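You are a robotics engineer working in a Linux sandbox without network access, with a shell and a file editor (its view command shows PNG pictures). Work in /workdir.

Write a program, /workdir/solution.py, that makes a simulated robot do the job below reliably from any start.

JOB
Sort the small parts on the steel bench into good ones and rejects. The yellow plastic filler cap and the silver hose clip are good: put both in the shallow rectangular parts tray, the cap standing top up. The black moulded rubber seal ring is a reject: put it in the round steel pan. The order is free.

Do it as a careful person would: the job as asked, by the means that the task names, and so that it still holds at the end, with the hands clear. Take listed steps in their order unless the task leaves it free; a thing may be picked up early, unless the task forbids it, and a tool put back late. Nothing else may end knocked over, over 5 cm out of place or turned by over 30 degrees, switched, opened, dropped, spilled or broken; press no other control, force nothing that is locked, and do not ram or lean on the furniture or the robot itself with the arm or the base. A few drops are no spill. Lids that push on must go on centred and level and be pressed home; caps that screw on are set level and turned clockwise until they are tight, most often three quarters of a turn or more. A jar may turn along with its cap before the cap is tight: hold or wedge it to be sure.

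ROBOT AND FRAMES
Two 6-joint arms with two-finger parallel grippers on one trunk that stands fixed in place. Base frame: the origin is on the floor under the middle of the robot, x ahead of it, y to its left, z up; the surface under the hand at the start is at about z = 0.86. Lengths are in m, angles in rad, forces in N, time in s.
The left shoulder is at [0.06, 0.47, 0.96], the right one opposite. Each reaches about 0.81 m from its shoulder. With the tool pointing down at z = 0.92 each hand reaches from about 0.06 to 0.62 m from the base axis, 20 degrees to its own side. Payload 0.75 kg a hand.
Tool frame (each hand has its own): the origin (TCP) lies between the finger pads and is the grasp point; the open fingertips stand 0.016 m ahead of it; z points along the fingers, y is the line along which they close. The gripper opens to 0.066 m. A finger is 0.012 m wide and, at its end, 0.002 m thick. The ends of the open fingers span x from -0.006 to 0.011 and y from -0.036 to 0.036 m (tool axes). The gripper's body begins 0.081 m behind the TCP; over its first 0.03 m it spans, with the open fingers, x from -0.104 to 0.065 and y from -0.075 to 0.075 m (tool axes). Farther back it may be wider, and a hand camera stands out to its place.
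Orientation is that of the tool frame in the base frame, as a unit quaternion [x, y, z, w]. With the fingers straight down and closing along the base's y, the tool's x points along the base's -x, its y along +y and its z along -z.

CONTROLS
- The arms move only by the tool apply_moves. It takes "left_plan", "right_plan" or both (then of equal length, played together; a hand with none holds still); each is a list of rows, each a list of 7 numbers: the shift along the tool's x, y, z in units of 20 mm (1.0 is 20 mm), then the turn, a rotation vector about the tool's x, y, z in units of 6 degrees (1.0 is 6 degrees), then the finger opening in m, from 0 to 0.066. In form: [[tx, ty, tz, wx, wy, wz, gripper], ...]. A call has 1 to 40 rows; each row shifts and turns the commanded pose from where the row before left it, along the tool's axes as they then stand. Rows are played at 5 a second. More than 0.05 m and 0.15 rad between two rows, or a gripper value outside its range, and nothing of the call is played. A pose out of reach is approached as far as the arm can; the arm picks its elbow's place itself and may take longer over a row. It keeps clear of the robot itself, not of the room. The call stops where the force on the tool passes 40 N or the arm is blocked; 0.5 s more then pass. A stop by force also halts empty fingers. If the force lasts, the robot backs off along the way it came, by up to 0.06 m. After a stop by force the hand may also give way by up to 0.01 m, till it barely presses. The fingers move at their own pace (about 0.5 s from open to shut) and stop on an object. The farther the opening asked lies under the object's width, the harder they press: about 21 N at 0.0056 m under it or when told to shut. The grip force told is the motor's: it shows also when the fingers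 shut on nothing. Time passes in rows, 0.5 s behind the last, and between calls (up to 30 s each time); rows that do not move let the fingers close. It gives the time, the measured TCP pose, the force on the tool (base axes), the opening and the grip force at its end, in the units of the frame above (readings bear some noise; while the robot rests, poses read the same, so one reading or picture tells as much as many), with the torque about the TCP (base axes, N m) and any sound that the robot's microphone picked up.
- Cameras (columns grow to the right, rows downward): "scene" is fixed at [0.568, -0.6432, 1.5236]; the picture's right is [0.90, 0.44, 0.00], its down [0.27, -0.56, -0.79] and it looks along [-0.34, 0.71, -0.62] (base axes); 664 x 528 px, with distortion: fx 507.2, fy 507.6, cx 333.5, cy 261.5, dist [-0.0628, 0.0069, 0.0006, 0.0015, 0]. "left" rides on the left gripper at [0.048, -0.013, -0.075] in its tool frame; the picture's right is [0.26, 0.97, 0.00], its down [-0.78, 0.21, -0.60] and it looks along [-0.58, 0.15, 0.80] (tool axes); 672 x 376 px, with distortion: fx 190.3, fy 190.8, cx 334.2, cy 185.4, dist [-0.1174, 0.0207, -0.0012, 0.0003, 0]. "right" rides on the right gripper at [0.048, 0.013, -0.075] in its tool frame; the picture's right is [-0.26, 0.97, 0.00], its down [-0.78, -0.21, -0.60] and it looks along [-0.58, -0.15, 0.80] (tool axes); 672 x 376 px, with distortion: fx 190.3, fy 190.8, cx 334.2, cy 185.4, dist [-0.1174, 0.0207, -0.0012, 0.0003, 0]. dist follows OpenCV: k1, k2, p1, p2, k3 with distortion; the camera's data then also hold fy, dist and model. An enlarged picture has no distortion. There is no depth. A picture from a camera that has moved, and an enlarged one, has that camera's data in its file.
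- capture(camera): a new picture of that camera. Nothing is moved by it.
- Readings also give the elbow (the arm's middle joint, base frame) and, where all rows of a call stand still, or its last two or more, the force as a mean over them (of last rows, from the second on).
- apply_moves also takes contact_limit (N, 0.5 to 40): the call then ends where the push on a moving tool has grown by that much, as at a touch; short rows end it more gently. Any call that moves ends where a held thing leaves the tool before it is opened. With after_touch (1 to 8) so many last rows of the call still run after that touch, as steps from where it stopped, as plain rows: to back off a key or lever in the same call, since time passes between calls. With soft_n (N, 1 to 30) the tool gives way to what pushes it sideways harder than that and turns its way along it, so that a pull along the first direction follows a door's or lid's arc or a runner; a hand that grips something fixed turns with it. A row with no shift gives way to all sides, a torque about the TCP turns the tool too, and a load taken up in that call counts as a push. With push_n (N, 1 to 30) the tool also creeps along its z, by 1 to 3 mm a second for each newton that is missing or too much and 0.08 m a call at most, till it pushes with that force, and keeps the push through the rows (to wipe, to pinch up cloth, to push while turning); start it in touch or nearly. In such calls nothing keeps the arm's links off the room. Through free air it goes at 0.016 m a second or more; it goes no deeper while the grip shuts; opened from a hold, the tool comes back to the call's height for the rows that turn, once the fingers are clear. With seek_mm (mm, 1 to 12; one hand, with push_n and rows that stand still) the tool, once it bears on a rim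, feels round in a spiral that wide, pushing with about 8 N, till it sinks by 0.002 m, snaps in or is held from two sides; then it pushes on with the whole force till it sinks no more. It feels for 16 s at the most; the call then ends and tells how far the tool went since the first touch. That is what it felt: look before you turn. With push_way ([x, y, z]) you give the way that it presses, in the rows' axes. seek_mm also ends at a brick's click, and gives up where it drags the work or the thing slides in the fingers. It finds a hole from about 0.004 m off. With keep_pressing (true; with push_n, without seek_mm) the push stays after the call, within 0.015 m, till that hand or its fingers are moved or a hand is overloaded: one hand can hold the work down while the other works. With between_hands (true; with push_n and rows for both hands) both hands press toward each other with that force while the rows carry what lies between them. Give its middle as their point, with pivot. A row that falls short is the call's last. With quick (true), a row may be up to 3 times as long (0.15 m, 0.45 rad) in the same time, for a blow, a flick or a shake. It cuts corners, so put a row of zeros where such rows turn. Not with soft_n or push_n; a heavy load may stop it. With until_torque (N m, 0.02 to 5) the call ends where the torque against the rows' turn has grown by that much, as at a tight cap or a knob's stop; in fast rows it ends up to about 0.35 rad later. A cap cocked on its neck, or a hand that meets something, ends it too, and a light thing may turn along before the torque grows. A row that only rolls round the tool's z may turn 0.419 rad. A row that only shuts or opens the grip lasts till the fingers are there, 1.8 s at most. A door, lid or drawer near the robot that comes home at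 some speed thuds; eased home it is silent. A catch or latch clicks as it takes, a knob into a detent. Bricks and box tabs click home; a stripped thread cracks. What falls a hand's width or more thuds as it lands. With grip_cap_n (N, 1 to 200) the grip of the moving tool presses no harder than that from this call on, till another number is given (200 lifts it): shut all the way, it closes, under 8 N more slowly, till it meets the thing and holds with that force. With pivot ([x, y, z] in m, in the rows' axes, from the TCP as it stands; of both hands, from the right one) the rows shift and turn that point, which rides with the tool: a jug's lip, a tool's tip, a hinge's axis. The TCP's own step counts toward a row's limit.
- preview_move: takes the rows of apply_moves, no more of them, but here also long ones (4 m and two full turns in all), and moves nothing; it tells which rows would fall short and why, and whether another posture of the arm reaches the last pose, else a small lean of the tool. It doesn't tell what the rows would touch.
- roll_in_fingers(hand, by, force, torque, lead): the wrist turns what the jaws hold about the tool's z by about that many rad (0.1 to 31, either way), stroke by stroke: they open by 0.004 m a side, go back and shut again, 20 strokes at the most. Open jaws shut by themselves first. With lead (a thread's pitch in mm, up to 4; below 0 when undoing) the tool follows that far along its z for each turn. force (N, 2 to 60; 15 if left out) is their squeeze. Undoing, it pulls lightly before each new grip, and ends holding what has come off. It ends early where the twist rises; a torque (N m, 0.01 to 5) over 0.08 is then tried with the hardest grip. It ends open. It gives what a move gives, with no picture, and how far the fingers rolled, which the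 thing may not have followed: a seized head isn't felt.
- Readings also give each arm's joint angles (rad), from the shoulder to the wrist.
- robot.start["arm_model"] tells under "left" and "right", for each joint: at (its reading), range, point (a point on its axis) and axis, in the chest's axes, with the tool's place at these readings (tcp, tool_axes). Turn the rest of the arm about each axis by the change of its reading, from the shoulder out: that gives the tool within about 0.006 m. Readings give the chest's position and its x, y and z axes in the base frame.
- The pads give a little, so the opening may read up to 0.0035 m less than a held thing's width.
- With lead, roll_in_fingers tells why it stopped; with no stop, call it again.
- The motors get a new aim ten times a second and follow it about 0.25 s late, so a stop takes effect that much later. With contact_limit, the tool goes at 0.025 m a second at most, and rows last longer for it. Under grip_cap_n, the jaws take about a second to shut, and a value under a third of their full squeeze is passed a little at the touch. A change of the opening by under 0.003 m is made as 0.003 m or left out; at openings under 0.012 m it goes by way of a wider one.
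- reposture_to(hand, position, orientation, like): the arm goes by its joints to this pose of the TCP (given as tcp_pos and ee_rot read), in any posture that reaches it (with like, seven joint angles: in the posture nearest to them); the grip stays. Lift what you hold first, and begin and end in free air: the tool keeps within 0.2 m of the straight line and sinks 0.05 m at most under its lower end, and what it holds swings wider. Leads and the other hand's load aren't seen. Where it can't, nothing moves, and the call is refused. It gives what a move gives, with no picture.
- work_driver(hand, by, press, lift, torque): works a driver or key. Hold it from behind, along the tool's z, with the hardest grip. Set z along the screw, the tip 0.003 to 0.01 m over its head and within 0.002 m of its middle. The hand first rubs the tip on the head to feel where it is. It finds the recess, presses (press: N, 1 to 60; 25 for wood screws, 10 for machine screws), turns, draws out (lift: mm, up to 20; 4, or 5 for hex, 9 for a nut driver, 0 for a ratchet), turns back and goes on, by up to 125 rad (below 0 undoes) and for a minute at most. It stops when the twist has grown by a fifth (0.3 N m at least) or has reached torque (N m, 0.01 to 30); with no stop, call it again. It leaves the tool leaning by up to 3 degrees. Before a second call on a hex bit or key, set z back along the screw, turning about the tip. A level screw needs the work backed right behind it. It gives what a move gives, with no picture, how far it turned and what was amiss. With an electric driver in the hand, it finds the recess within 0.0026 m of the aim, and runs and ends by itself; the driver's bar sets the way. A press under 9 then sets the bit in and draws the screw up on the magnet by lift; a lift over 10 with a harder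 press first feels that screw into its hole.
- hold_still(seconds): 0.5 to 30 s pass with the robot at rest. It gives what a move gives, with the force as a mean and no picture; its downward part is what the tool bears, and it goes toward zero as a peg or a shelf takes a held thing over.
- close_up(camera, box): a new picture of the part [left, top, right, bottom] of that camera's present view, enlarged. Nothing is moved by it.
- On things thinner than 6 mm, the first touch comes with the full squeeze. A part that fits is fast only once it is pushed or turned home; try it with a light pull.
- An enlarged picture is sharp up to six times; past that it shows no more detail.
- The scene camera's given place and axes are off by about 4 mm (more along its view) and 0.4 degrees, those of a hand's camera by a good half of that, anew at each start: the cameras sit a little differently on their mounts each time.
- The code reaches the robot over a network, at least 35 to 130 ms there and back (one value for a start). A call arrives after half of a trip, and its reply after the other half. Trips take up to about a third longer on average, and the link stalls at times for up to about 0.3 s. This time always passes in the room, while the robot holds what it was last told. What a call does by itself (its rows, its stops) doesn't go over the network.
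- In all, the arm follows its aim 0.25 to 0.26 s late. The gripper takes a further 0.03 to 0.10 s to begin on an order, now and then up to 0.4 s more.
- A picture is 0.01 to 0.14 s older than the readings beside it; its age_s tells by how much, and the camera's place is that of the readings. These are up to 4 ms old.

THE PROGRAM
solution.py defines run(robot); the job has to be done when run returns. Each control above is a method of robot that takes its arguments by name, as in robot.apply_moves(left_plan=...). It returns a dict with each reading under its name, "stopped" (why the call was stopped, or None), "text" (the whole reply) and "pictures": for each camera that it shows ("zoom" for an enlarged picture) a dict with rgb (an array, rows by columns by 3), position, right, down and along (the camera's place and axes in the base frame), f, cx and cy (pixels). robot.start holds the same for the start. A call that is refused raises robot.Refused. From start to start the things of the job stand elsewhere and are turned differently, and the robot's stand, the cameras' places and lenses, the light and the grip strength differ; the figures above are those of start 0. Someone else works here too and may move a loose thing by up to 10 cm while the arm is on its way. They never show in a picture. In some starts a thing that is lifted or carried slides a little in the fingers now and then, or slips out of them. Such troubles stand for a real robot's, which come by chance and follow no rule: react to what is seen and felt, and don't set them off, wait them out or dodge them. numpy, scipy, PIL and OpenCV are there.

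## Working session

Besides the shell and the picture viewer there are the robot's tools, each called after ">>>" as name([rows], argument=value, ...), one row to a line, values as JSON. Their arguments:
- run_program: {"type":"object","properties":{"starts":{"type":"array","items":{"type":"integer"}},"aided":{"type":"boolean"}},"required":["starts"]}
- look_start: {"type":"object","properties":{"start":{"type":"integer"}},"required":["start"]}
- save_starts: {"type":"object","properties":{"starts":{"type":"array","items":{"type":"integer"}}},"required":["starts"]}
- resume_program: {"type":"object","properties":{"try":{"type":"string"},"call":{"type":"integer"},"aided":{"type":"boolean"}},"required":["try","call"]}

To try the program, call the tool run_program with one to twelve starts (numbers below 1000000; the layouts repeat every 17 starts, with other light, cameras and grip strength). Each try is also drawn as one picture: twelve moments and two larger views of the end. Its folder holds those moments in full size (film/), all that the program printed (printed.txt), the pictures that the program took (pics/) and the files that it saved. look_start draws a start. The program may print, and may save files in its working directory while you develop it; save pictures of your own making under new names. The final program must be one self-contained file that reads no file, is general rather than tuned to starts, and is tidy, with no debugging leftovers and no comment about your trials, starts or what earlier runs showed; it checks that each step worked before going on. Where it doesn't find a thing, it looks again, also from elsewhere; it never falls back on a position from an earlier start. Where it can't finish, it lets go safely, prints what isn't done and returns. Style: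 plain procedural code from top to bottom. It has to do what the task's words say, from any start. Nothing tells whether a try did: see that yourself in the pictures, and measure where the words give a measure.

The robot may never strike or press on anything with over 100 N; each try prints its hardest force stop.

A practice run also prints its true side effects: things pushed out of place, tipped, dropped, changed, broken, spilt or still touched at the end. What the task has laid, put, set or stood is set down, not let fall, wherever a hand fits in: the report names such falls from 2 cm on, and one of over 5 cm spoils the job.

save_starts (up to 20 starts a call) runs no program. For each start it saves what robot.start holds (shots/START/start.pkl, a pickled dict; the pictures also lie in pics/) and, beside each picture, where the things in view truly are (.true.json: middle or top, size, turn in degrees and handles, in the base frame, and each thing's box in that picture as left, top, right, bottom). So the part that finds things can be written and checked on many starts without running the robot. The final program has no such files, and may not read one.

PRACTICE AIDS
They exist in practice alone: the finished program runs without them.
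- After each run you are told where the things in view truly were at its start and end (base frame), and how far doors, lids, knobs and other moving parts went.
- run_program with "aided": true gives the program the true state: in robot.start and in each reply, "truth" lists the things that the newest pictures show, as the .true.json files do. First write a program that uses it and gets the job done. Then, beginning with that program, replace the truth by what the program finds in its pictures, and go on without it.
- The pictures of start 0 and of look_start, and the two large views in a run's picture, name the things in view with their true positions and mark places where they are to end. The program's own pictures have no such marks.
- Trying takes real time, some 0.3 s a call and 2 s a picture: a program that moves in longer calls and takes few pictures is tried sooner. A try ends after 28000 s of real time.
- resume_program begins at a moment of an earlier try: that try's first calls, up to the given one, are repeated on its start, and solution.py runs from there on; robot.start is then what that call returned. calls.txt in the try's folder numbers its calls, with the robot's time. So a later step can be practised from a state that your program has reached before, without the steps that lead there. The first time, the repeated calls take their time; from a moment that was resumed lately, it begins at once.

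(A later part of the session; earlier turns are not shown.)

View /tmp/a.png

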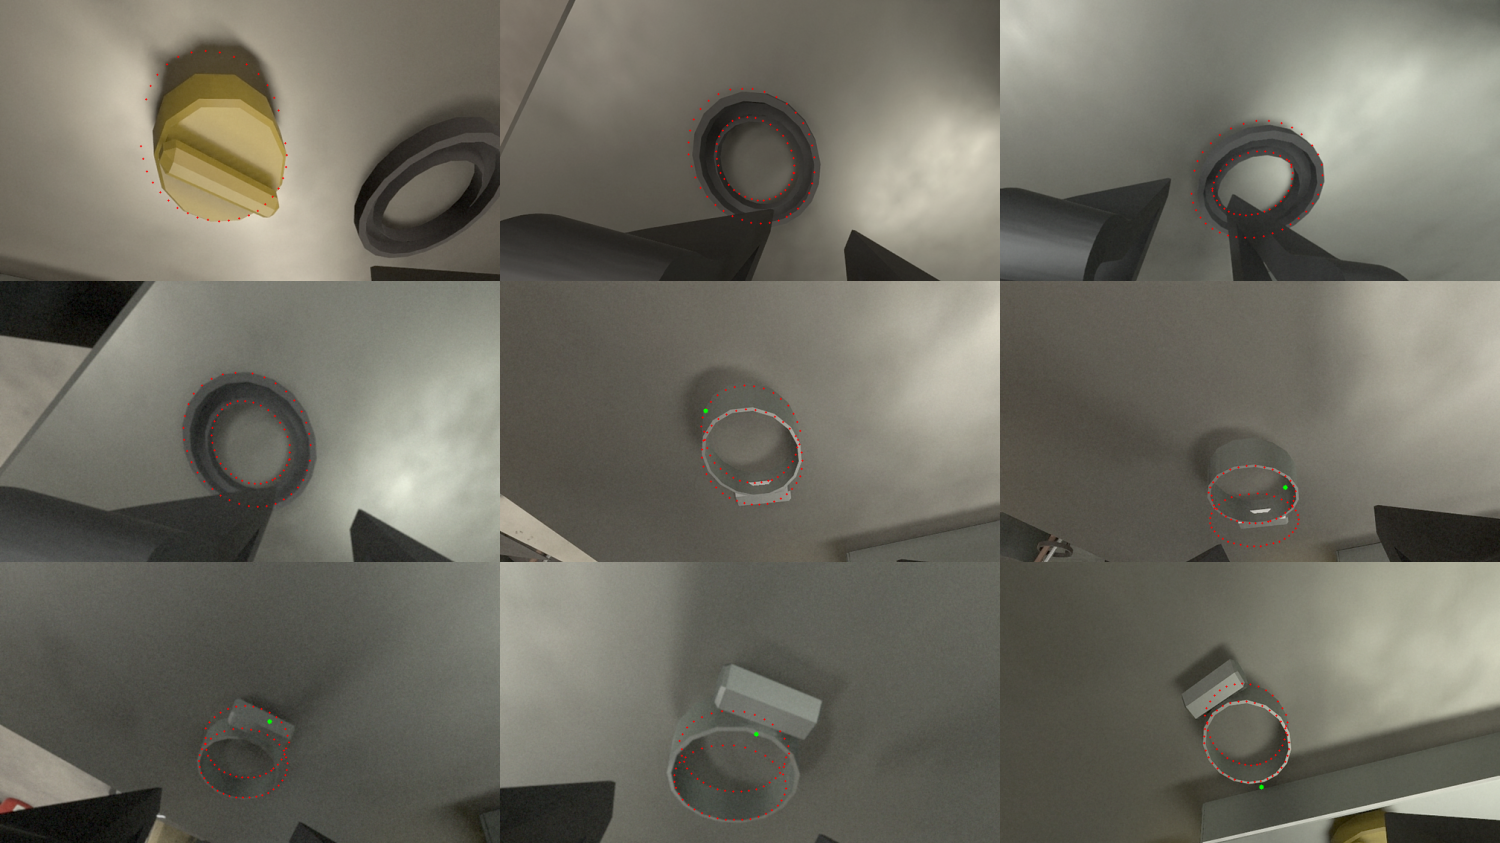

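```bash
cd /workdir/dev; ls -la; cat head.py part_plan.py
```

```text
total 108
drwxr-xr-x 2 agent agent  4096 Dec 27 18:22 .
drwxr-xr-x 7 agent agent  4096 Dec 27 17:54 ..
-rw-r--r-- 1 agent agent 17253 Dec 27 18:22 M.py
-rw-r--r-- 1 agent agent  4281 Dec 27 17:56 aided_tail.py
-rw-r--r-- 1 agent agent   654 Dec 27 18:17 dump.py
-rw-r--r-- 1 agent agent    76 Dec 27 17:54 head.py
-rw-r--r-- 1 agent agent    56 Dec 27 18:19 mk.sh
-rw-r--r-- 1 agent agent  1361 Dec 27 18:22 ov.py
-rw-r--r-- 1 agent agent  3139 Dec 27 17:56 part_move.py
-rw-r--r-- 1 agent agent  6724 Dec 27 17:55 part_plan.py
-rw-r--r-- 1 agent agent  9552 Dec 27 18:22 part_see.py
-rw-r--r-- 1 agent agent   771 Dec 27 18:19 t_coarse.py
-rw-r--r-- 1 agent agent   946 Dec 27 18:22 t_hand.py
-rw-r--r-- 1 agent agent  8214 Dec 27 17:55 t_plan.py
-rw-r--r-- 1 agent agent   513 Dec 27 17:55 t_plan_tail.py
-rw-r--r-- 1 agent agent  1165 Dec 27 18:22 t_zoom.py
-rw-r--r-- 1 agent agent   901 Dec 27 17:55 truthlib.py
import cv2
import numpy as np
from scipy.spatial.transform import Rotation

BENCH = 0.86
SHOULDER = {"left": np.array([0.06, 0.47, 0.96]), "right": np.array([0.06, -0.47, 0.96])}
WRIST_TO_TCP = 0.2
ARM_REACH = 0.597
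FULL_GAP = 0.066

TRAY_HALF = np.array([0.13, 0.08])
SPONGE_HALF = np.array([0.045, 0.03])
FLOOR_THICKNESS = 0.003
RADIUS = {"cap": 0.024, "clip": 0.018, "seal": 0.036, "pan": 0.076}
HEIGHT = {"cap": 0.026, "clip": 0.012, "seal": 0.010, "pan": 0.065, "tray": 0.030, "sponge": 0.032}
WALL_HEIGHT = {"cap": 0.015, "clip": 0.012, "seal": 0.010}
GOAL = {"cap": "tray", "clip": "tray", "seal": "pan"}


def heading(yaw):
    return np.array([np.cos(yaw), np.sin(yaw), 0.0])


def wrap(angle):
    return (angle + np.pi) % (2 * np.pi) - np.pi


def in_axes_of(thing, points):
    d = np.asarray(points)[..., :2] - thing[:2]
    c, s = np.cos(thing[3]), np.sin(thing[3])
    return d @ np.array([[c, -s], [s, c]])


def outside_by(name, thing, points):
    """Horizontal distance of points from a thing's outline, negative inside."""
    local = in_axes_of(thing, points)
    if name in ("tray", "sponge"):
        return (np.abs(local) - (TRAY_HALF if name == "tray" else SPONGE_HALF)).max(-1)
    distance = np.linalg.norm(local, axis=-1) - RADIUS[name]
    if name == "clip":
        distance = np.minimum(distance, (np.abs(local - [0.023, 0]) - [0.005, 0.011]).max(-1))
    return distance


def clearance(points, things):
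    room = np.full(points.shape[:-2], 1.0)
    for name, thing in things.items():
        aside = outside_by(name, thing, points)
        if name in ("tray", "pan"):
            aside = np.abs(aside + 0.002) - 0.002
        above = points[..., 2] - thing[2] - HEIGHT[name]
        room = np.minimum(room, np.maximum(aside, above).min(-1))
    return room


def tool_axes(yaw, lean):
    turn = Rotation.from_euler("ZY", [yaw, -lean]).as_matrix()
    return turn @ np.diag([-1.0, 1.0, -1.0])


def azimuth(hand, point):
    return np.arctan2(point[1] - SHOULDER[hand][1], point[0] - SHOULDER[hand][0])


def stretch(hand, tcp, axes):
    return np.linalg.norm(tcp - WRIST_TO_TCP * axes[:, 2] - SHOULDER[hand], axis=-1)


def gripper_points(gap):
    points = [(x, y, -0.081) for x in (-0.03, 0.04) for y in np.linspace(-0.075, 0.075, 9)]
    points += [(x, y, -0.078) for x in (-0.104, -0.07, 0.052, 0.065) for y in (-0.025, 0, 0.025)]
    for back in np.linspace(0, 0.09, 16):
        near, far = np.interp(back, [0, 0.066], [0.011, 0.034]), np.interp(back, [0, 0.066], [-0.004, -0.018])
        thickness = np.interp(back, [0, 0.046], [0.003, 0.022])
        points += [(x, side * (gap / 2 + thickness), 0.016 - back) for x in (near, far) for side in (1, -1)]
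    return np.array(points)


def tcp_for(name, foot, axes, shift):
    tip_depth = max(-axes[2] @ [x, 0, 0.016] for x in (0.0, 0.009))
    pad = axes @ [0.004, shift, 0]
    pad += axes[:, 2] * (WALL_HEIGHT[name] / 2 - tip_depth - pad[2]) / axes[2, 2]
    return foot + [-pad[0], -pad[1], tip_depth]


def grips(name, part, yaw):
    """(shift of the part's centre along tool y, gripped width, cost)"""
    if name == "cap":
        return [(0.0, 0.046, 0.0)]
    if name == "seal":
        return [(0.030, 0.012, 0.0), (-0.030, 0.012, 0.0)]
    across = np.sin(part[3] - yaw)
    if abs(across) < 0.5:
        return [(0.0, 0.035, 2 * across ** 2)]
    if abs(across) > 0.97:
        return [(-0.005 * np.sign(across), 0.046, 0.7)]
    return []


def crowding(room, wanted):
    return 3 * np.clip(1 - room / wanted, 0, None) ** 2 + 100 * np.clip(0.002 - room, 0, None) / 0.01


def strain(hand, tcp, axes, rise):
    reach = stretch(hand, tcp + [0, 0, rise], axes)
    return np.where(reach < ARM_REACH, np.clip((reach - 0.56) / 0.04, 0, None) ** 2, np.inf)


def best_pick(name, things, hand, lean):
    part = things[name]
    others = {k: v for k, v in things.items() if k != name}
    best = {}
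    for turn in np.radians(np.arange(-100, 101, 10)):
        yaw = azimuth(hand, part) + turn
        axes = tool_axes(yaw, lean)
        for shift, width, cost in grips(name, part, yaw):
            tcp = tcp_for(name, part[:3], axes, shift)
            gap = min(width + 0.021, FULL_GAP)
            room = clearance(tcp + gripper_points(gap) @ axes.T, others)
            cost += 0.25 * turn ** 2 + crowding(room, 0.02) + strain(hand, tcp, axes, 0.06)
            if cost < best.get(shift, {"cost": np.inf})["cost"]:
                best[shift] = dict(name=name, hand=hand, lean=lean, yaw=yaw, shift=shift, width=width, gap=gap, cost=cost, room=room)
    return list(best.values())


def spots_in(name, thing):
    half = TRAY_HALF - 0.04 if name == "tray" else np.array([0.02, 0.02])
    along, across = np.meshgrid(*[np.arange(-h, h + 0.001, 0.01) for h in half])
    return (thing[:3] + [0, 0, FLOOR_THICKNESS] + along.reshape(-1, 1) * heading(thing[3])
            + across.reshape(-1, 1) * heading(thing[3] + np.pi / 2))


def place_costs(grip, things, spots):
    name, hand = grip["name"], grip["hand"]
    others = {k: v for k, v in things.items() if k != name}
    rim = np.array([heading(a) for a in np.linspace(0, 2 * np.pi, 16, endpoint=False)]) * (0.028 if name == "clip" else RADIUS[name])
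    part_room = clearance(spots[:, None] + rim, others)
    shape = gripper_points(grip["width"] + 0.012)
    costs, yaws, rooms = np.full(len(spots), np.inf), np.zeros(len(spots)), np.zeros(len(spots))
    for turn in np.radians(np.arange(-90, 91, 15)):
        yaw = azimuth(hand, spots.mean(0)) + turn
        axes = tool_axes(yaw, grip["lean"])
        tcps = tcp_for(name, spots, axes, grip["shift"])
        cost = 0.25 * turn ** 2 + strain(hand, tcps, axes, 0.02)
        able = np.isfinite(cost)
        room = np.zeros(len(spots))
        room[able] = np.minimum(part_room[able], clearance(tcps[able, None] + shape @ axes.T, others))
        cost += crowding(room - 0.006, 0.022)
        better = cost < costs
        costs[better], yaws[better], rooms[better] = cost[better], yaw, room[better]
    return costs, yaws, rooms


def plan(name, things, leave_room):
    goal = GOAL[name]
    spots = spots_in(goal, things[goal])
    options = [grip for hand in SHOULDER for lean in np.radians(np.arange(0, 41, 5)) for grip in best_pick(name, things, hand, lean)]
    placed = [place_costs(grip, things, spots) for grip in options]
    costs = np.array([grip["cost"] + 4 * grip["lean"] ** 2 + p[0] for grip, p in zip(options, placed)])
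    total = costs
    if leave_room:
        apart = np.linalg.norm(spots[:, None] - spots, axis=-1) > 0.075
        total = costs + np.minimum(np.where(apart, costs.min(0), np.inf).min(1), 100)
    g, s = np.unravel_index(total.argmin(), costs.shape)
    return costs[g, s], options[g], dict(spot=spots[s], yaw=placed[g][1][s], room=placed[g][2][s])
```

```bash
cd /workdir/dev; cat part_move.py; cat part_see.py
```

```text
def pose_of(now, hand):
    return np.array(now[hand + "_tcp_pos"]), Rotation.from_quat(now[hand + "_ee_rot"]).as_matrix()


def rows_between(start, start_axes, end, end_axes, gap, step):
    turn = Rotation.from_matrix(start_axes.T @ end_axes).as_rotvec()
    count = int(max(1, np.ceil(np.linalg.norm(end - start) / step), np.ceil(np.linalg.norm(turn) / 0.12)))
    rows = []
    for i in range(count):
        axes = start_axes @ Rotation.from_rotvec(turn * i / count).as_matrix()
        shift = axes.T @ (end - start) / count
        rows.append([*(shift / 0.02).tolist(), *(np.degrees(turn) / count / 6).tolist(), float(gap)])
    return rows


def play(robot, now, hand, rows):
    for first in range(0, len(rows), 40):
        now.update(robot.apply_moves(**{hand + "_plan": rows[first:first + 40]}))
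        trace(now, hand, len(rows))
        if now["stopped"]:
            return False
    return True


def within_reach(hand, tcp, axes):
    tcp = np.array(tcp, float)
    back = -heading(azimuth(hand, tcp - WRIST_TO_TCP * axes[:, 2]))
    for _ in range(150):
        if stretch(hand, tcp, axes) < ARM_REACH + 0.003:
            break
        tcp += 0.002 * back
    return tcp


def move(robot, now, hand, tcp, axes, gap, tolerance=0.012, step=0.025):
    tcp = within_reach(hand, tcp, axes)
    for _ in range(4):
        if not play(robot, now, hand, rows_between(*pose_of(now, hand), tcp, axes, gap, step)):
            return False
        if np.linalg.norm(pose_of(now, hand)[0] - tcp) < tolerance:
            return True
    return np.linalg.norm(pose_of(now, hand)[0] - tcp) < tolerance + 0.01


def set_gap(robot, now, hand, gap):
    return play(robot, now, hand, [[0, 0, 0, 0, 0, 0, float(gap)]] * 3)


def rise(robot, now, hand, height, gap):
    tcp, axes = pose_of(now, hand)
    for level in (tcp[2] + 0.045, height):
        if pose_of(now, hand)[0][2] < height - 0.005 and not move(robot, now, hand, [*tcp[:2], min(level, height)], axes, gap, step=0.015):
            return False
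    return True


def touch_down(robot, now, hand, tcp, axes, gap):
    lag = 0.0
    for _ in range(30):
        here, here_axes = pose_of(now, hand)
        step = np.clip(0.6 * (here[2] - tcp[2] - 0.002), 0.003, 0.015) if lag == 0 else 0.003
        aim = here + 0.7 * (within_reach(hand, [*tcp[:2], here[2] - step], axes) - here)
        aim[2] = here[2] - step
        if not play(robot, now, hand, rows_between(here, here_axes, aim, axes, gap, 0.008)):
            return None
        height = pose_of(now, hand)[0][2]
        lag = lag + step - (here[2] - height) if here[2] - height < 0.3 * step else 0.0
        if lag > (0.0045 if height < tcp[2] + 0.006 else 0.016):
            here, here_axes = pose_of(now, hand)
            play(robot, now, hand, rows_between(here, here_axes, here + [0, 0, 0.8 * lag], here_axes, gap, 0.008))
            return height - tcp[2]
    return None


def park(robot, now, hand):
    side = np.sign(SHOULDER[hand][1])
    rise(robot, now, hand, 0.99, now[hand + "_finger_gap"])
    move(robot, now, hand, [0.26, 0.53 * side, 1.12], tool_axes(0.3 * side, 0), FULL_GAP, 0.03, 0.035)


# Level edges of each thing: radius or half sides, height, where it shows (1 on the side that faces
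# the camera, -1 on the far side, 0 all round) and its step from inside out (1 down, -1 up, 0 either).
EDGES = {
    "cap": [(0.0234, 0.0, 1, 1), (0.0234, 0.0142, -1, 1)],
    "clip": [(0.0172, 0.012, 0, 0), (0.0177, 0.0, 1, 0), (0.0167, 0.0, -1, 0)],
    "seal": [(0.0356, 0.0, 1, -1), (0.0356, 0.010, -1, -1), (0.0237, 0.0, -1, 1), (0.0237, 0.008, 1, 1)],
    "pan": [(0.0755, 0.065, 0, 0), (0.072, 0.0, 1, 0), (0.069, 0.003, -1, 0)],
    "tray": [((0.1295, 0.0795), 0.030, 0, 0), ((0.13, 0.08), 0.0, 1, 0), ((0.128, 0.078), 0.003, -1, 0)],
    "sponge": [((0.044, 0.029), 0.032, -1, 1), ((0.045, 0.03), 0.024, 1, 1)],
}
# The bar on a part (the cap's rib, the clip's screw housing): distance from the centre, height of its axis, half length.
BARS = {"cap": (0.0, 0.021, 0.018), "clip": (0.021, 0.006, 0.011)}


def project(picture, points):
    d = points - picture["position"]
    depth = np.maximum(d @ picture["along"], 0.005)
    x, y = d @ picture["right"] / depth, d @ picture["down"] / depth
    if "dist" in picture:
        k1, k2, p1, p2, k3 = picture["dist"]
        r2 = x * x + y * y
        gain = 1 + r2 * (k1 + r2 * (k2 + r2 * k3))
        x, y = x * gain + 2 * p1 * x * y + p2 * (r2 + 2 * x * x), y * gain + p1 * (r2 + 2 * y * y) + 2 * p2 * x * y
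    return np.stack([picture["f"] * x + picture["cx"], picture.get("fy", picture["f"]) * y + picture["cy"]], -1)


def pixel_size(picture, point):
    return np.linalg.norm(point - picture["position"]) / picture["f"]


def shade(picture, name, blur):
    """The picture in the one channel that shows this thing best."""
    rgb = cv2.GaussianBlur(picture["rgb"].astype(np.float32), (0, 0), max(blur, 0.5)) + 8
    r, g, b = rgb.transpose(2, 0, 1)
    if name == "cap":
        return 2 * (np.minimum(r, 1.15 * g) - b) / rgb.max(2)
    if name == "sponge":
        return 2 * (g - np.maximum(r, b)) / rgb.max(2)
    return np.log(rgb.mean(2))


def sample(picture, image, points):
    """The image's values at a two-dimensional array of points, NaN outside the picture."""
    uv = np.clip(project(picture, points), -9, 9999).astype(np.float32)
    return cv2.remap(image, uv[..., 0], uv[..., 1], cv2.INTER_LINEAR, borderValue=np.nan)


def edge_points(size, height):
    """Points round a circle or rectangle and their outward normals."""
    if np.isscalar(size):
        normals = np.array([heading(a) for a in np.linspace(0, 2 * np.pi, 72, endpoint=False)])
        return size * normals + [0, 0, height], normals
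    points, normals = [], []
    for k in range(4):
        out, half = size[k % 2], size[1 - k % 2] - 0.006
        for s in np.linspace(-half, half, int(half / 0.003)):
            normals.append(heading(k * np.pi / 2))
            points.append(out * normals[-1] + s * heading((k + 1) * np.pi / 2) + [0, 0, height])
    return np.array(points), np.array(normals)


def candidates(picture, name, centre, half, count):
    """The places and turns in a window of a level surface at which the thing's edges match best."""
    size = np.max(EDGES[name][0][0])
    cell = max(size / 45, 0.5 * pixel_size(picture, centre), 0.0006)
    pad = int(1.25 * size / cell) + 2
    xs, ys = [c + cell * np.arange(-int(h / cell) - pad, int(h / cell) + pad + 1) for c, h in zip(centre, half)]
    image = shade(picture, name, 0.5 * cell / pixel_size(picture, centre))
    fields = []
    for _, height, _, _ in EDGES[name]:
        grid = np.stack(np.broadcast_arrays(xs[None], ys[:, None], centre[2] + height), -1)
        gy, gx = np.nan_to_num(np.gradient(sample(picture, image, grid)))
        field = cv2.GaussianBlur(np.dstack([gx * gx - gy * gy, 2 * gx * gy, gx * gx + gy * gy]), (0, 0), 1.0)
        fields.append(field[..., :2] / (field[..., 2:] + 0.025 ** 2))
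    best, best_yaw = np.full(fields[0].shape[:2], -9.0), np.zeros(fields[0].shape[:2])
    for yaw in [0.0] if np.isscalar(EDGES[name][0][0]) else np.radians(np.arange(0, 180, 3)):
        axes = Rotation.from_euler("z", yaw).as_matrix()
        score = 0
        for field, (outline, height, side, _) in zip(fields, EDGES[name]):
            points, normals = (v @ axes.T for v in edge_points(outline, height))
            shown = side * (normals @ (picture["position"] - centre)) >= 0
            cols, rows = np.round(points[shown, :2] / cell).astype(int).T + pad
            nx, ny = normals[shown, :2].T
            for k, weights in enumerate([nx * nx - ny * ny, 2 * nx * ny]):
                kernel = np.zeros((2 * pad + 1, 2 * pad + 1), np.float32)
                np.add.at(kernel, (rows, cols), weights / len(points))
                score = score + cv2.filter2D(field[..., k], -1, kernel)
        best_yaw[score > best] = yaw
        best = np.maximum(best, score)
    best, best_yaw, xs, ys = best[pad:-pad, pad:-pad], best_yaw[pad:-pad, pad:-pad], xs[pad:-pad], ys[pad:-pad]
    found = []
    for _ in range(count):
        row, col = np.unravel_index(best.argmax(), best.shape)
        found.append(np.array([xs[col], ys[row], centre[2], best_yaw[row, col], best[row, col]]))
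        best[np.hypot(xs[None] - xs[col], ys[:, None] - ys[row]) < min(size, 0.02)] = -9
    return found


def edge_strength(picture, image, points, normals, offsets, width, sign):
    """For each point and each offset along its normal: how strong an edge or bright line crosses there."""
    at = lambda d: sample(picture, image, points[:, None] + normals[:, None] * (offsets + d)[None, :, None])
    step = at(-width) - at(width)
    if sign:
        return sign * step
    return np.maximum(np.abs(step), 2 * (at(0) - np.maximum(at(2 * width), at(-2 * width))))


def fit(picture, name, guess, play=0.0):
    """Draws the thing's edges onto those in the picture. Play lets its height and tilt change too."""
    centre, axes = guess[:3].copy(), Rotation.from_euler("z", guess[3]).as_matrix()
    pixel = pixel_size(picture, centre)
    width = max(0.0006, 0.9 * pixel)
    image = shade(picture, name, 0.5 * width / pixel)
    stiffness = np.diag(1 / np.array([0.01, 0.01, 0.008 * play + 1e-5, 0.06 * play + 1e-5, 0.06 * play + 1e-5, 0.1]) ** 2)
    total = np.zeros(6)
    for span in (4, 4, 3, 3, 2, 2, 1.5, 1.5):
        offsets = np.linspace(-span, span, 25) * width
        rows, misses, weights, proofs = [], [], [], []
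        for outline, height, side, sign in EDGES[name]:
            points, normals = (v @ axes.T for v in edge_points(outline, height))
            points += centre
            sight = picture["position"] - points
            shown = side * np.sum(normals * sight, 1) >= 0
            if not shown.any():
                continue
            points, normals, sight = points[shown], normals[shown], sight[shown]
            along = np.cross(axes[:, 2], normals)
            strength = np.nan_to_num(edge_strength(picture, image, points, normals, offsets, width, sign))
            peak = strength.argmax(1)
            seen = points + normals * offsets[peak, None]
            across = np.cross(picture["position"] - seen, along)
            across /= np.linalg.norm(across, axis=1, keepdims=True)
            rows.append(np.hstack([across, np.cross(points - centre, across)]))
            misses.append(np.sum(across * (seen - points), 1))
            weights.append(np.clip(strength.max(1) / 0.12, 0, 1) * (peak > 0) * (peak < len(offsets) - 1))
            lengthwise = np.nan_to_num(np.abs(edge_strength(picture, image, seen, along, np.zeros(1), width, 1)[:, 0]))
            proofs.append(np.clip((strength.max(1) - 1.5 * lengthwise) / (0.2 if sign else 0.08), 0, 1) * (weights[-1] > 0))
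        rows, misses, weights = np.vstack(rows), np.concatenate(misses), np.concatenate(weights)
        change = np.zeros(6)
        for _ in range(4):
            trust = weights / (1 + ((misses - rows @ change) / (0.3 * span * width)) ** 2) / (2 * width) ** 2
            change = np.linalg.solve(rows.T @ (rows * trust[:, None]) + stiffness, rows.T @ (trust * misses) - stiffness @ total)
        total += change
        centre += change[:3]
        axes = Rotation.from_rotvec(change[3:]).as_matrix() @ axes
    return np.array([*centre, np.arctan2(axes[1, 0], axes[0, 0])]), np.concatenate(proofs).mean(), axes[:, 2], [p.mean() for p in proofs]


def bar_turn(picture, name, part):
    """The direction in which the part's six-sided bar lies from its centre, and how clearly it shows."""
    distance, height, half = BARS[name]
    width = max(0.0005, 0.9 * pixel_size(picture, part[:3]))
    image = shade(picture, "steel", 0.5 * width / pixel_size(picture, part[:3]))
    yaws = np.radians(np.arange(0, 360, 3))
    scores = []
    for yaw in yaws:
        out, along = heading(yaw), heading(yaw + np.pi / 2)
        lines = []
        for corner in np.radians([0, 60, 120] if name == "clip" else [0, 60, 120, 180]):
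            middle = part[:3] + out * (distance + 0.0053 * np.cos(corner)) + [0, 0, height + 0.0053 * np.sin(corner)]
            lines.append(middle + np.linspace(-0.85, 0.85, 12)[:, None] * half * along)
        points = np.vstack(lines)
        step = edge_strength(picture, image, points, np.tile(out, (len(points), 1)), np.linspace(-1.5, 1.5, 7) * width, width, 1)
        step = np.abs(np.clip(np.nan_to_num(step) / 0.12, -1, 1).reshape(len(lines), 12, -1).mean(1))
        scores.append(step.max(1).mean())
    scores = np.convolve(np.tile(scores, 3), np.ones(3) / 3, "same")[len(yaws):-len(yaws)]
    return yaws[scores.argmax()], scores.max(), np.median(scores)
```

```bash
cd /workdir/dev; cat truthlib.py aided_tail.py mk.sh t_hand.py ov.py dump.py t_zoom.py t_coarse.py
```

```text
import json
NAMES={'oil filler cap':'cap','36 mm hose clip':'clip','72 mm oil seal':'seal','drip pan':'pan','parts tray':'tray','sponge':'sponge'}
def from_truth(lst,T=None):
    T={} if T is None else T
    for t in lst:
        k=NAMES.get(t['name'])
        if k and 'centre' in t:
            if k=='sponge':
                c=np.array(t['corners']);d=c[2]-c[1];T[k]=np.array([*t['centre'][:2],0.86,np.arctan2(d[1],d[0])]);continue
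            a=np.radians(t['yaw']);T[k]=np.array([*t['centre'][:2],t['foot_top_z'][0],a])
            if k=='clip':T[k][:2]-=0.005*np.array([np.cos(a),np.sin(a)])
    return T
def start_truth(s):
    T={}
    for c in('scene','left','right'):from_truth(json.load(open(f'/workdir/shots/{s}/pics/000_{c}.true.json'))['things'],T)
    T.setdefault('tray',T['cap']+[0.19,0,0,0])
    T.setdefault('sponge',np.array([T['tray'][0],T['tray'][1]-0.17,0.86,0]))
    return T
import pickle
LOG=[];TR=[]
def trace(now,hand,n):
    TR.append(f"{now['t']} {hand} n={n} {now[hand+'_tcp_pos']} gap {now[hand+'_finger_gap']} gf {now[hand+'_gripper_force']} F {now[hand+'_wrist_force']} {now['stopped'] or ''} {'SHORT' if 'out of reach' in now['text'] else ''}")
def project(cam,P):
    d=np.asarray(P,float)-cam['position']
    z=d@cam['along'];x=d@cam['right']/z;y=d@cam['down']/z
    if 'dist' in cam:
        k1,k2,p1,p2,k3=cam['dist'];r2=x*x+y*y;g=1+r2*(k1+r2*(k2+r2*k3))
        x,y=x*g+2*p1*x*y+p2*(r2+2*x*x),y*g+p1*(r2+2*y*y)+2*p2*x*y
    return np.stack([cam['f']*x+cam['cx'],cam.get('fy',cam['f'])*y+cam['cy']],-1)
def shot(robot,now,T,tag,camera,name,at=None,half=None,full=None):
    if at is None:
        r=robot.capture(camera=camera);pic=r['pictures'][camera]
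    else:
        uv=project(full,at+np.array([[a,b,0.005] for a in(-half,half) for b in(-half,half)]));h,w=full['rgb'].shape[:2]
        box=np.clip(np.r_[uv.min(0),uv.max(0)],0,[w-1,h-1,w-1,h-1]).astype(int).tolist()
        if box[2]-box[0]<12 or box[3]-box[1]<12: return
        r=robot.close_up(camera=camera,box=box);pic=r['pictures']['zoom']
    from_truth(r['truth'],T)
    LOG.append(dict(tag=tag,camera=camera,name=name,pic=pic,T={k:v.copy() for k,v in T.items()},now={k:v for k,v in now.items() if k.endswith(('tcp_pos','ee_rot','gap'))},raw=r['truth']))
    return pic
def run(robot):
    now=dict(robot.start);T=from_truth(now['truth'])
    for h in SHOULDER: park(robot,now,h)
    sc=shot(robot,now,T,'survey','scene',None)
    for k in('cap','clip','seal'): shot(robot,now,T,'szoom','scene',k,T[k][:3],0.05,sc)
    for t in LOG[0]['raw']:
        if t['name'] in('wrench socket','62 mm ball bearing','valve spring'): shot(robot,now,T,'other','scene',t['name'],np.array([*t['centre'][:2],0.87]),0.05,sc)
    for rnd in range(7):
        todo=[n for n in GOAL if outside_by(GOAL[n],T[GOAL[n]],T[n])>-0.01]
        if not todo: break
        n=todo[0]
        c,g,p=plan(n,T,n=='cap' and 'clip' in todo);h=g['hand'];axes=tool_axes(g['yaw'],g['lean']);TR.append(f'== {n} {g} {p}')
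        part=T[n].copy();tcp=tcp_for(n,part[:3],axes,g['shift'])
        move(robot,now,h,[*tcp[:2],1.0],axes,g['gap'],0.02,0.035)
        for up in(0.065,HEIGHT[n]+0.01):
            move(robot,now,h,tcp+[0,0,up],axes,g['gap'],0.006)
            if up>0.06: full=shot(robot,now,T,'hoverfull',h,n)
            else:
                full=dict(full);q,Q=pose_of(now,h);q0,Q0=last;D=Q@Q0.T
                full.update({k:D@full[k] for k in('right','down','along')},position=q+D@(full['position']-q0))
            last=pose_of(now,h)
            shot(robot,now,T,'hover%d'%(up<0.06),h,n,part[:3],RADIUS[n]+0.025,full)
        if np.linalg.norm(T[n][:2]-part[:2])>0.004:
            print('moved',n,T[n]-part,now['t']);park(robot,now,h);shot(robot,now,T,'survey','scene',None);continue
        d=touch_down(robot,now,h,tcp,axes,g['gap']);set_gap(robot,now,h,0)
        print(n,h,'lean %.0f'%np.degrees(g['lean']),'touch',d and round(d*1000,1),'gap',now[h+'_finger_gap'],now[h+'_gripper_force'],'xy',np.round((pose_of(now,h)[0]-tcp)*1000,1))
        top=tcp[2]+HEIGHT[GOAL[n]]+0.025
        ok=rise(robot,now,h,top,0)
        axes=tool_axes(p['yaw'],g['lean']);tcp=tcp_for(n,p['spot'],axes,g['shift'])
        ok=ok and move(robot,now,h,[*tcp[:2],top],axes,0,0.008,0.02)
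        if ok:
            shot(robot,now,T,'goalhand',h,n);shot(robot,now,T,'goalscene','scene',n)
            d=touch_down(robot,now,h,tcp,axes,0);print('  set',d and round(d*1000,1),now[h+'_finger_gap'],now['stopped'])
            set_gap(robot,now,h,g['width']+0.012);rise(robot,now,h,tcp[2]+0.065,g['width']+0.012);set_gap(robot,now,h,FULL_GAP)
            full=shot(robot,now,T,'afterfull',h,n);shot(robot,now,T,'after',h,n,p['spot'],RADIUS[n]+0.03,full)
            print('  off',np.round((T[n][:3]-p['spot'])*1000,1))
        else: print('  LOST',now['t'],now['stopped'],now[h+'_finger_gap'],now[h+'_tcp_pos'])
        park(robot,now,h);sc=shot(robot,now,T,'survey','scene',None)
        print('  ',[(t['centre'],t['tilt']) for t in LOG[-1]['raw'] if NAMES.get(t['name'])==n])
        shot(robot,now,T,'szoom','scene',n,T[n][:3],0.05,sc)
    pickle.dump(LOG,open('log.pkl','wb'));open('trace.txt','w').write('\n'.join(TR))
cat head.py part_plan.py part_see.py truthlib.py > M.py
from M import *
import pickle,time,sys,glob
np.set_printoptions(precision=1,suppress=True,linewidth=200,formatter={'float':lambda v:'%5.1f'%v})
for f in sorted(glob.glob('/workdir/runs/*/log.pkl'))[3:]:
    L=pickle.load(open(f,'rb'));o={}
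    for e in L:
        if e['tag'] not in('hover0','hover1','after'):continue
        pic=e['pic'];n=e['name'];c=e['T'][n][:3];h=e['camera']
        C=candidates(pic,n,c,(0.025,0.025),1)[0];p,sc,up,ps=fit(pic,n,C,1.0)
        R=Rotation.from_quat(e['now'][h+'_ee_rot']).as_matrix();Y=R[:,1];X=np.cross(Y,[0,0,1])
        d=(p[:3]-c)*1000
        s=f"{np.array([d@X,d@Y,d[2]])} t{np.degrees(np.array([up@X,up@Y]))} {sc:.2f}"
        if n!='seal' :y,b,m=bar_turn(pic,n,p);s+=" %3.0f"%np.degrees(wrap(y-e['T'][n][3]) if n=='clip' else wrap(2*(y-e['T'][n][3]-np.pi/2))/2)
        else:s+='    '
        o.setdefault(n,{})[e['tag']]=s
    for n in o:print(f.split('/')[3][-3:],n[:3],' | '.join(o[n].values()))
from M import *
import sys,pickle
def draw(pic,n,p,up,yaw=None):
    im=np.clip(255*(pic['rgb'][...,::-1]/255.)**0.7,0,255).astype(np.uint8).copy()
    A=Rotation.from_rotvec(np.cross([0,0,1],up)).as_matrix()@Rotation.from_euler('z',p[3]).as_matrix()
    for o,h,side,sg in EDGES[n]:
        P,N=(v@A.T for v in edge_points(o,h));P=P+p[:3];ok=side*np.sum(N*(pic['position']-P),1)>=0
        for q in project(pic,P[ok])[::2]:cv2.circle(im,tuple(np.round(q).astype(int)),1,(0,0,255),-1)
    if yaw is not None:cv2.circle(im,tuple(np.round(project(pic,p[:3]+0.021*heading(yaw)+[0,0,0.011])).astype(int)),3,(0,255,0),-1)
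    return im
def mont(ims,c,out,W=500):
    ims=[cv2.resize(i,None,fx=W/i.shape[1],fy=W/i.shape[1],interpolation=cv2.INTER_AREA) for i in ims];h=max(i.shape[0] for i in ims)
    M=np.zeros((h*((len(ims)+c-1)//c),W*c,3),np.uint8)
    for k,i in enumerate(ims):M[h*(k//c):h*(k//c)+i.shape[0],W*(k%c):W*(k%c)+i.shape[1]]=i
    cv2.imwrite(out,M)
if __name__=='__main__':
  ims=[]
  for a in sys.argv[1:]:
    run,tag,n=a.split(':')
    e=[e for e in pickle.load(open(f'/workdir/runs/{run}/log.pkl','rb')) if e['tag']==tag and e['name']==n][-1]
    pic=e['pic'];C=candidates(pic,n,e['T'][n][:3],(0.025,0.025),1)[0];p,sc,up,ps=fit(pic,n,C,1.0)
    ims.append(draw(pic,n,p,up,bar_turn(pic,n,p)[0] if n=='clip' else None))
  mont(ims,3,'/tmp/a.png')
import sys,pickle,cv2,numpy as np
# usage: out cols  run:tag:name[:k] ...
ims=[]
for a in sys.argv[3:]:
    run,tag,name,*k=a.split(':')
    L=[e for e in pickle.load(open(f'/workdir/runs/{run}/log.pkl','rb')) if e['tag']==tag and (not name or e['name']==name)]
    im=L[int(k[0]) if k else -1]['pic']['rgb'][...,::-1]
    s=min(500/im.shape[1],400/im.shape[0]);ims.append(cv2.resize(im,None,fx=s,fy=s,interpolation=cv2.INTER_AREA))
c=int(sys.argv[2]);h=max(i.shape[0] for i in ims)
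M=np.zeros((h*((len(ims)+c-1)//c),500*c,3),np.uint8)
for k,i in enumerate(ims):M[h*(k//c):h*(k//c)+i.shape[0],500*(k%c):500*(k%c)+i.shape[1]]=i
cv2.imwrite(sys.argv[1],M)
from M import *
import pickle,time,sys,glob
np.set_printoptions(precision=2,suppress=True,linewidth=200)
for f in sorted(glob.glob('/workdir/runs/*/log.pkl'))[3:]:
    L=pickle.load(open(f,'rb'));print(f.split('/')[3])
    oc=[];oo=[];op=[];os_=[]
    for e in L:
        if e['tag'] not in('szoom','other'):continue
        pic=e['pic'];n=e['name']
        c=e['T'][n][:3] if n in e['T'] else np.array([*[t for t in e['raw'] if t['name']==n][0]['centre'][:2],0.86])
        C=candidates(pic,'clip',c,(0.03,0.03),1)[0];p,sc,_,ps=fit(pic,'clip',C);y,b,m=bar_turn(pic,'clip',p)
        s=f"{C[4]:.2f} {sc:.2f} {np.array(ps)} b{b:.2f}/{m:.2f}"
        if n=='clip':oc.append(s+" dy%.0f"%np.degrees(wrap(y-e['T'][n][3])))
        else: oo.append(f"{n[-6:]} {C[4]:.2f} {sc:.2f} t{ps[0]:.2f} b{b:.2f}")
        if n in('cap','seal'):
            C=candidates(pic,n,c,(0.03,0.03),1)[0];p,sc,_,ps=fit(pic,n,C)
            if n=='cap':y,b,m=bar_turn(pic,n,p);op.append(f"{sc:.2f} b{b:.2f}/{m:.2f}")
            else: os_.append(f"{C[4]:.2f} {sc:.2f}")
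    print('  clip',' | '.join(oc));print('  not ',' | '.join(oo));print('  cap ',' | '.join(op),'  seal',' | '.join(os_))
from M import *
import pickle,time,sys
np.set_printoptions(precision=2,suppress=True,linewidth=200)
for s in map(int,sys.argv[1:]):
    pic=pickle.load(open(f'/workdir/shots/{s}/start.pkl','rb'))['pictures']['scene'];T=start_truth(s);o=f'{s:3d}';t0=time.time()
    for n in EDGES:
        C=candidates(pic,n,np.array([0.47,0.06,0.86]),(0.28,0.54),6)
        d=[np.linalg.norm(c[:2]-T[n][:2]) for c in C];k=int(np.argmin(d))
        if d[k]>0.025:o+=f' |{n} MISS';continue
        p,sc,_,_=fit(pic,n,C[k]);oth=max(fit(pic,n,c)[1] for c,dd in zip(C,d) if dd>0.025)
        o+=f" |{n} #{k} {C[k][4]:.2f}/{C[1 if k==0 else 0][4]:.2f} {sc:.2f}/{oth:.2f}"+(" %.0f,%.0f"%tuple((p-T[n])[:2]*1000) if n in('cap','clip','pan','tray') else '')
    print(o,'%.0fs'%(time.time()-t0))
```

```bash
cd /workdir/dev; sh mk.sh; python t_hand.py; ls /workdir/runs; R=005_start4; python dump.py /tmp/a.png 3 $R:hoverfull:cap $R:hover0:cap $R:hover1:cap $R:hoverfull:clip $R:hover0:clip $R:hover1:clip $R:hoverfull:seal $R:hover0:seal $R:hover1:seal
```

```text
rt4 cap [-11.7  -8.1   1.5] t[ -0.7  -0.9] 0.43   3 | [ -9.2  -7.0  -1.6] t[ -0.3  -1.0] 0.41   6 | [  6.2  -9.9  -2.8] t[  0.2   1.6] 0.79   2
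rt4 cli [  2.5 -11.2  -7.7] t[  0.6   1.3] 0.66   2 | [  1.5  -9.8  -5.5] t[ -1.5   0.1] 0.60 173 | [-10.2  -5.8  -2.3] t[  4.6  -2.6] 0.56   1
rt4 sea [ -0.9  -5.3  -2.0] t[  1.0   0.3] 0.49     | [ -0.3  -3.3  -3.8] t[ -1.0   1.4] 0.41     | [  0.3  -2.2   1.3] t[  0.4   0.7] 0.86    
102 cap [  3.5   0.0   1.4] t[  0.0  -0.2] 0.92   0 | [  2.8   0.1   0.9] t[  0.2  -0.0] 0.92   0 | [  1.4   1.3   1.1] t[ -0.3  -0.1] 0.93   0
102 cli [ -0.7   2.7   1.2] t[ -2.0  -0.5] 0.71  -1 | [ -0.7   2.4   0.6] t[ -2.2  -0.5] 0.72  -1 | [  2.3  -1.4   0.2] t[ -2.6   1.1] 0.74  -1
102 sea [  0.1   1.4   1.6] t[  0.7  -2.0] 0.50     | [  0.7   0.7  -1.4] t[  1.6  -0.9] 0.35     | [  1.0   4.8  -3.7] t[  1.0  -0.1] 0.88    
103 cap [ -3.3   3.2  -2.9] t[  1.0   0.7] 0.89   0 | [ -2.8   3.8  -3.0] t[  1.3   0.8] 0.89   0 | [  3.6   6.7  -5.2] t[  0.5   0.0] 0.91   1
103 cli [ -6.3 -10.8  -0.3] t[ -1.1  -0.7] 0.55 -155 | [  3.3 -16.5   1.9] t[  1.7  -0.6] 0.55 133 | [ -7.4  -0.1  -1.4] t[  0.0  -0.9] 0.59 -167
103 sea [ -3.1   4.3  -2.3] t[  2.0   0.2] 0.67     | [ -1.6   5.5  -3.1] t[  0.7   0.3] 0.52     | [ -1.5   3.1  -3.2] t[  2.0   0.4] 0.86    
104 cap [  6.4  11.6  -1.2] t[  0.1  -0.5] 0.90  -5 | [  6.1   9.0  -2.0] t[  0.2  -1.4] 0.89  -5 | [  7.3  10.3  -2.8] t[ -0.2  -1.0] 0.90  -2
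104 cli [  0.2   9.0  -7.9] t[  2.6  -3.3] 0.74  -3 | [ -6.0   2.9  -2.9] t[  0.2  -0.9] 0.51  -3 | [  5.0   6.0   1.6] t[  1.8  -2.6] 0.66  -3
104 sea [ -0.9  14.7   0.1] t[  1.4   1.2] 0.46     | [ -0.2  10.2  -0.9] t[  1.3  -0.6] 0.43     | [ -1.5  14.0  -3.7] t[  1.0  -4.2] 0.81    
107 cap [ -5.8  -2.5   7.2] t[  0.1   1.1] 0.92   3 | [ -6.1  -0.9   7.2] t[ -0.1   1.1] 0.90   3 | [ -6.6  -1.7   1.8] t[  0.3   0.5] 0.86   3
107 cli [  2.2  -0.1   3.2] t[  1.6   0.1] 0.58   4 | [  2.9   2.2   2.6] t[  1.1   0.6] 0.40   4 | [ -4.2  -0.6   7.1] t[ -2.2   1.7] 0.73   4
107 sea [ -1.5  -9.0   0.6] t[  0.4   0.1] 0.40     | [  2.1  -5.7  -3.3] t[  0.8   0.8] 0.43     | [ -0.9  -6.2   7.1] t[ -1.2   2.5] 0.78    
108 cap [ -5.3   5.2   1.2] t[  0.0  -0.4] 0.92  -6 | [ -4.8   2.9   0.8] t[  0.1  -0.6] 0.90  -6 | [ -4.4   1.5   1.4] t[ -0.2   0.2] 0.93  -4
108 cli [ -6.5   2.0  -0.5] t[  0.6  -2.6] 0.75  -3 | [ -4.2  -0.7  -0.7] t[  1.1  -3.0] 0.76  -6 | [ -3.8   3.9   1.1] t[ -0.8  -3.1] 0.74  -3
108 sea [  2.5  -4.0   0.2] t[  1.6   3.1] 0.55     | [  3.0  -4.8  -1.6] t[ -0.5   1.0] 0.43     | [ -1.8  -5.4   3.5] t[ -0.6   0.5] 0.81    
109 cap [  1.1  -5.5  -2.5] t[  1.2   0.4] 0.90   0 | [  1.8  -4.9  -2.1] t[  0.8   0.7] 0.87   0 | [  8.3  -4.4   0.1] t[  0.0   0.3] 0.87  -1
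109 cli [  4.5  -5.2  -3.0] t[  0.3   0.0] 0.70  -1 | [  6.7  -5.0  -3.2] t[ -0.1   1.3] 0.70   2 | [  4.6  -3.3  -4.3] t[  0.2  -0.1] 0.70 -147
109 sea [  4.5  -8.2   2.4] t[ -0.9   1.2] 0.64     | [  3.2  -5.9   1.6] t[ -0.9   2.1] 0.56     | [  5.7  -7.2   0.7] t[ -1.5   2.4] 0.87    
111 cap [-12.2  -1.1  -0.5] t[  0.1  -0.3] 0.90   0 | [-11.0  -2.8  -1.0] t[  0.3  -0.9] 0.92   0 | [ -6.9  -7.1  -1.5] t[ -0.3  -0.2] 0.92   0
111 cli [ -7.2 -12.1  -5.4] t[  3.2  -0.9] 0.75 161 | [ -3.4 -13.8  -5.4] t[  3.4  -0.6] 0.81 -178 | [ -9.4  -0.1  -6.2] t[ -0.0  -2.4] 0.78  -2
111 sea [ -2.8   2.0  -1.4] t[  1.2   0.1] 0.49     | [ -0.2   5.9  -3.0] t[ -0.4  -2.6] 0.40     | [ -1.4   2.4  -0.2] t[  2.1   0.1] 0.92    
002_start0
003_start0
004_start11
005_start4
006_start102
006_start103
006_start104
006_start105
006_start107
006_start108
006_start109
006_start110
006_start111
```

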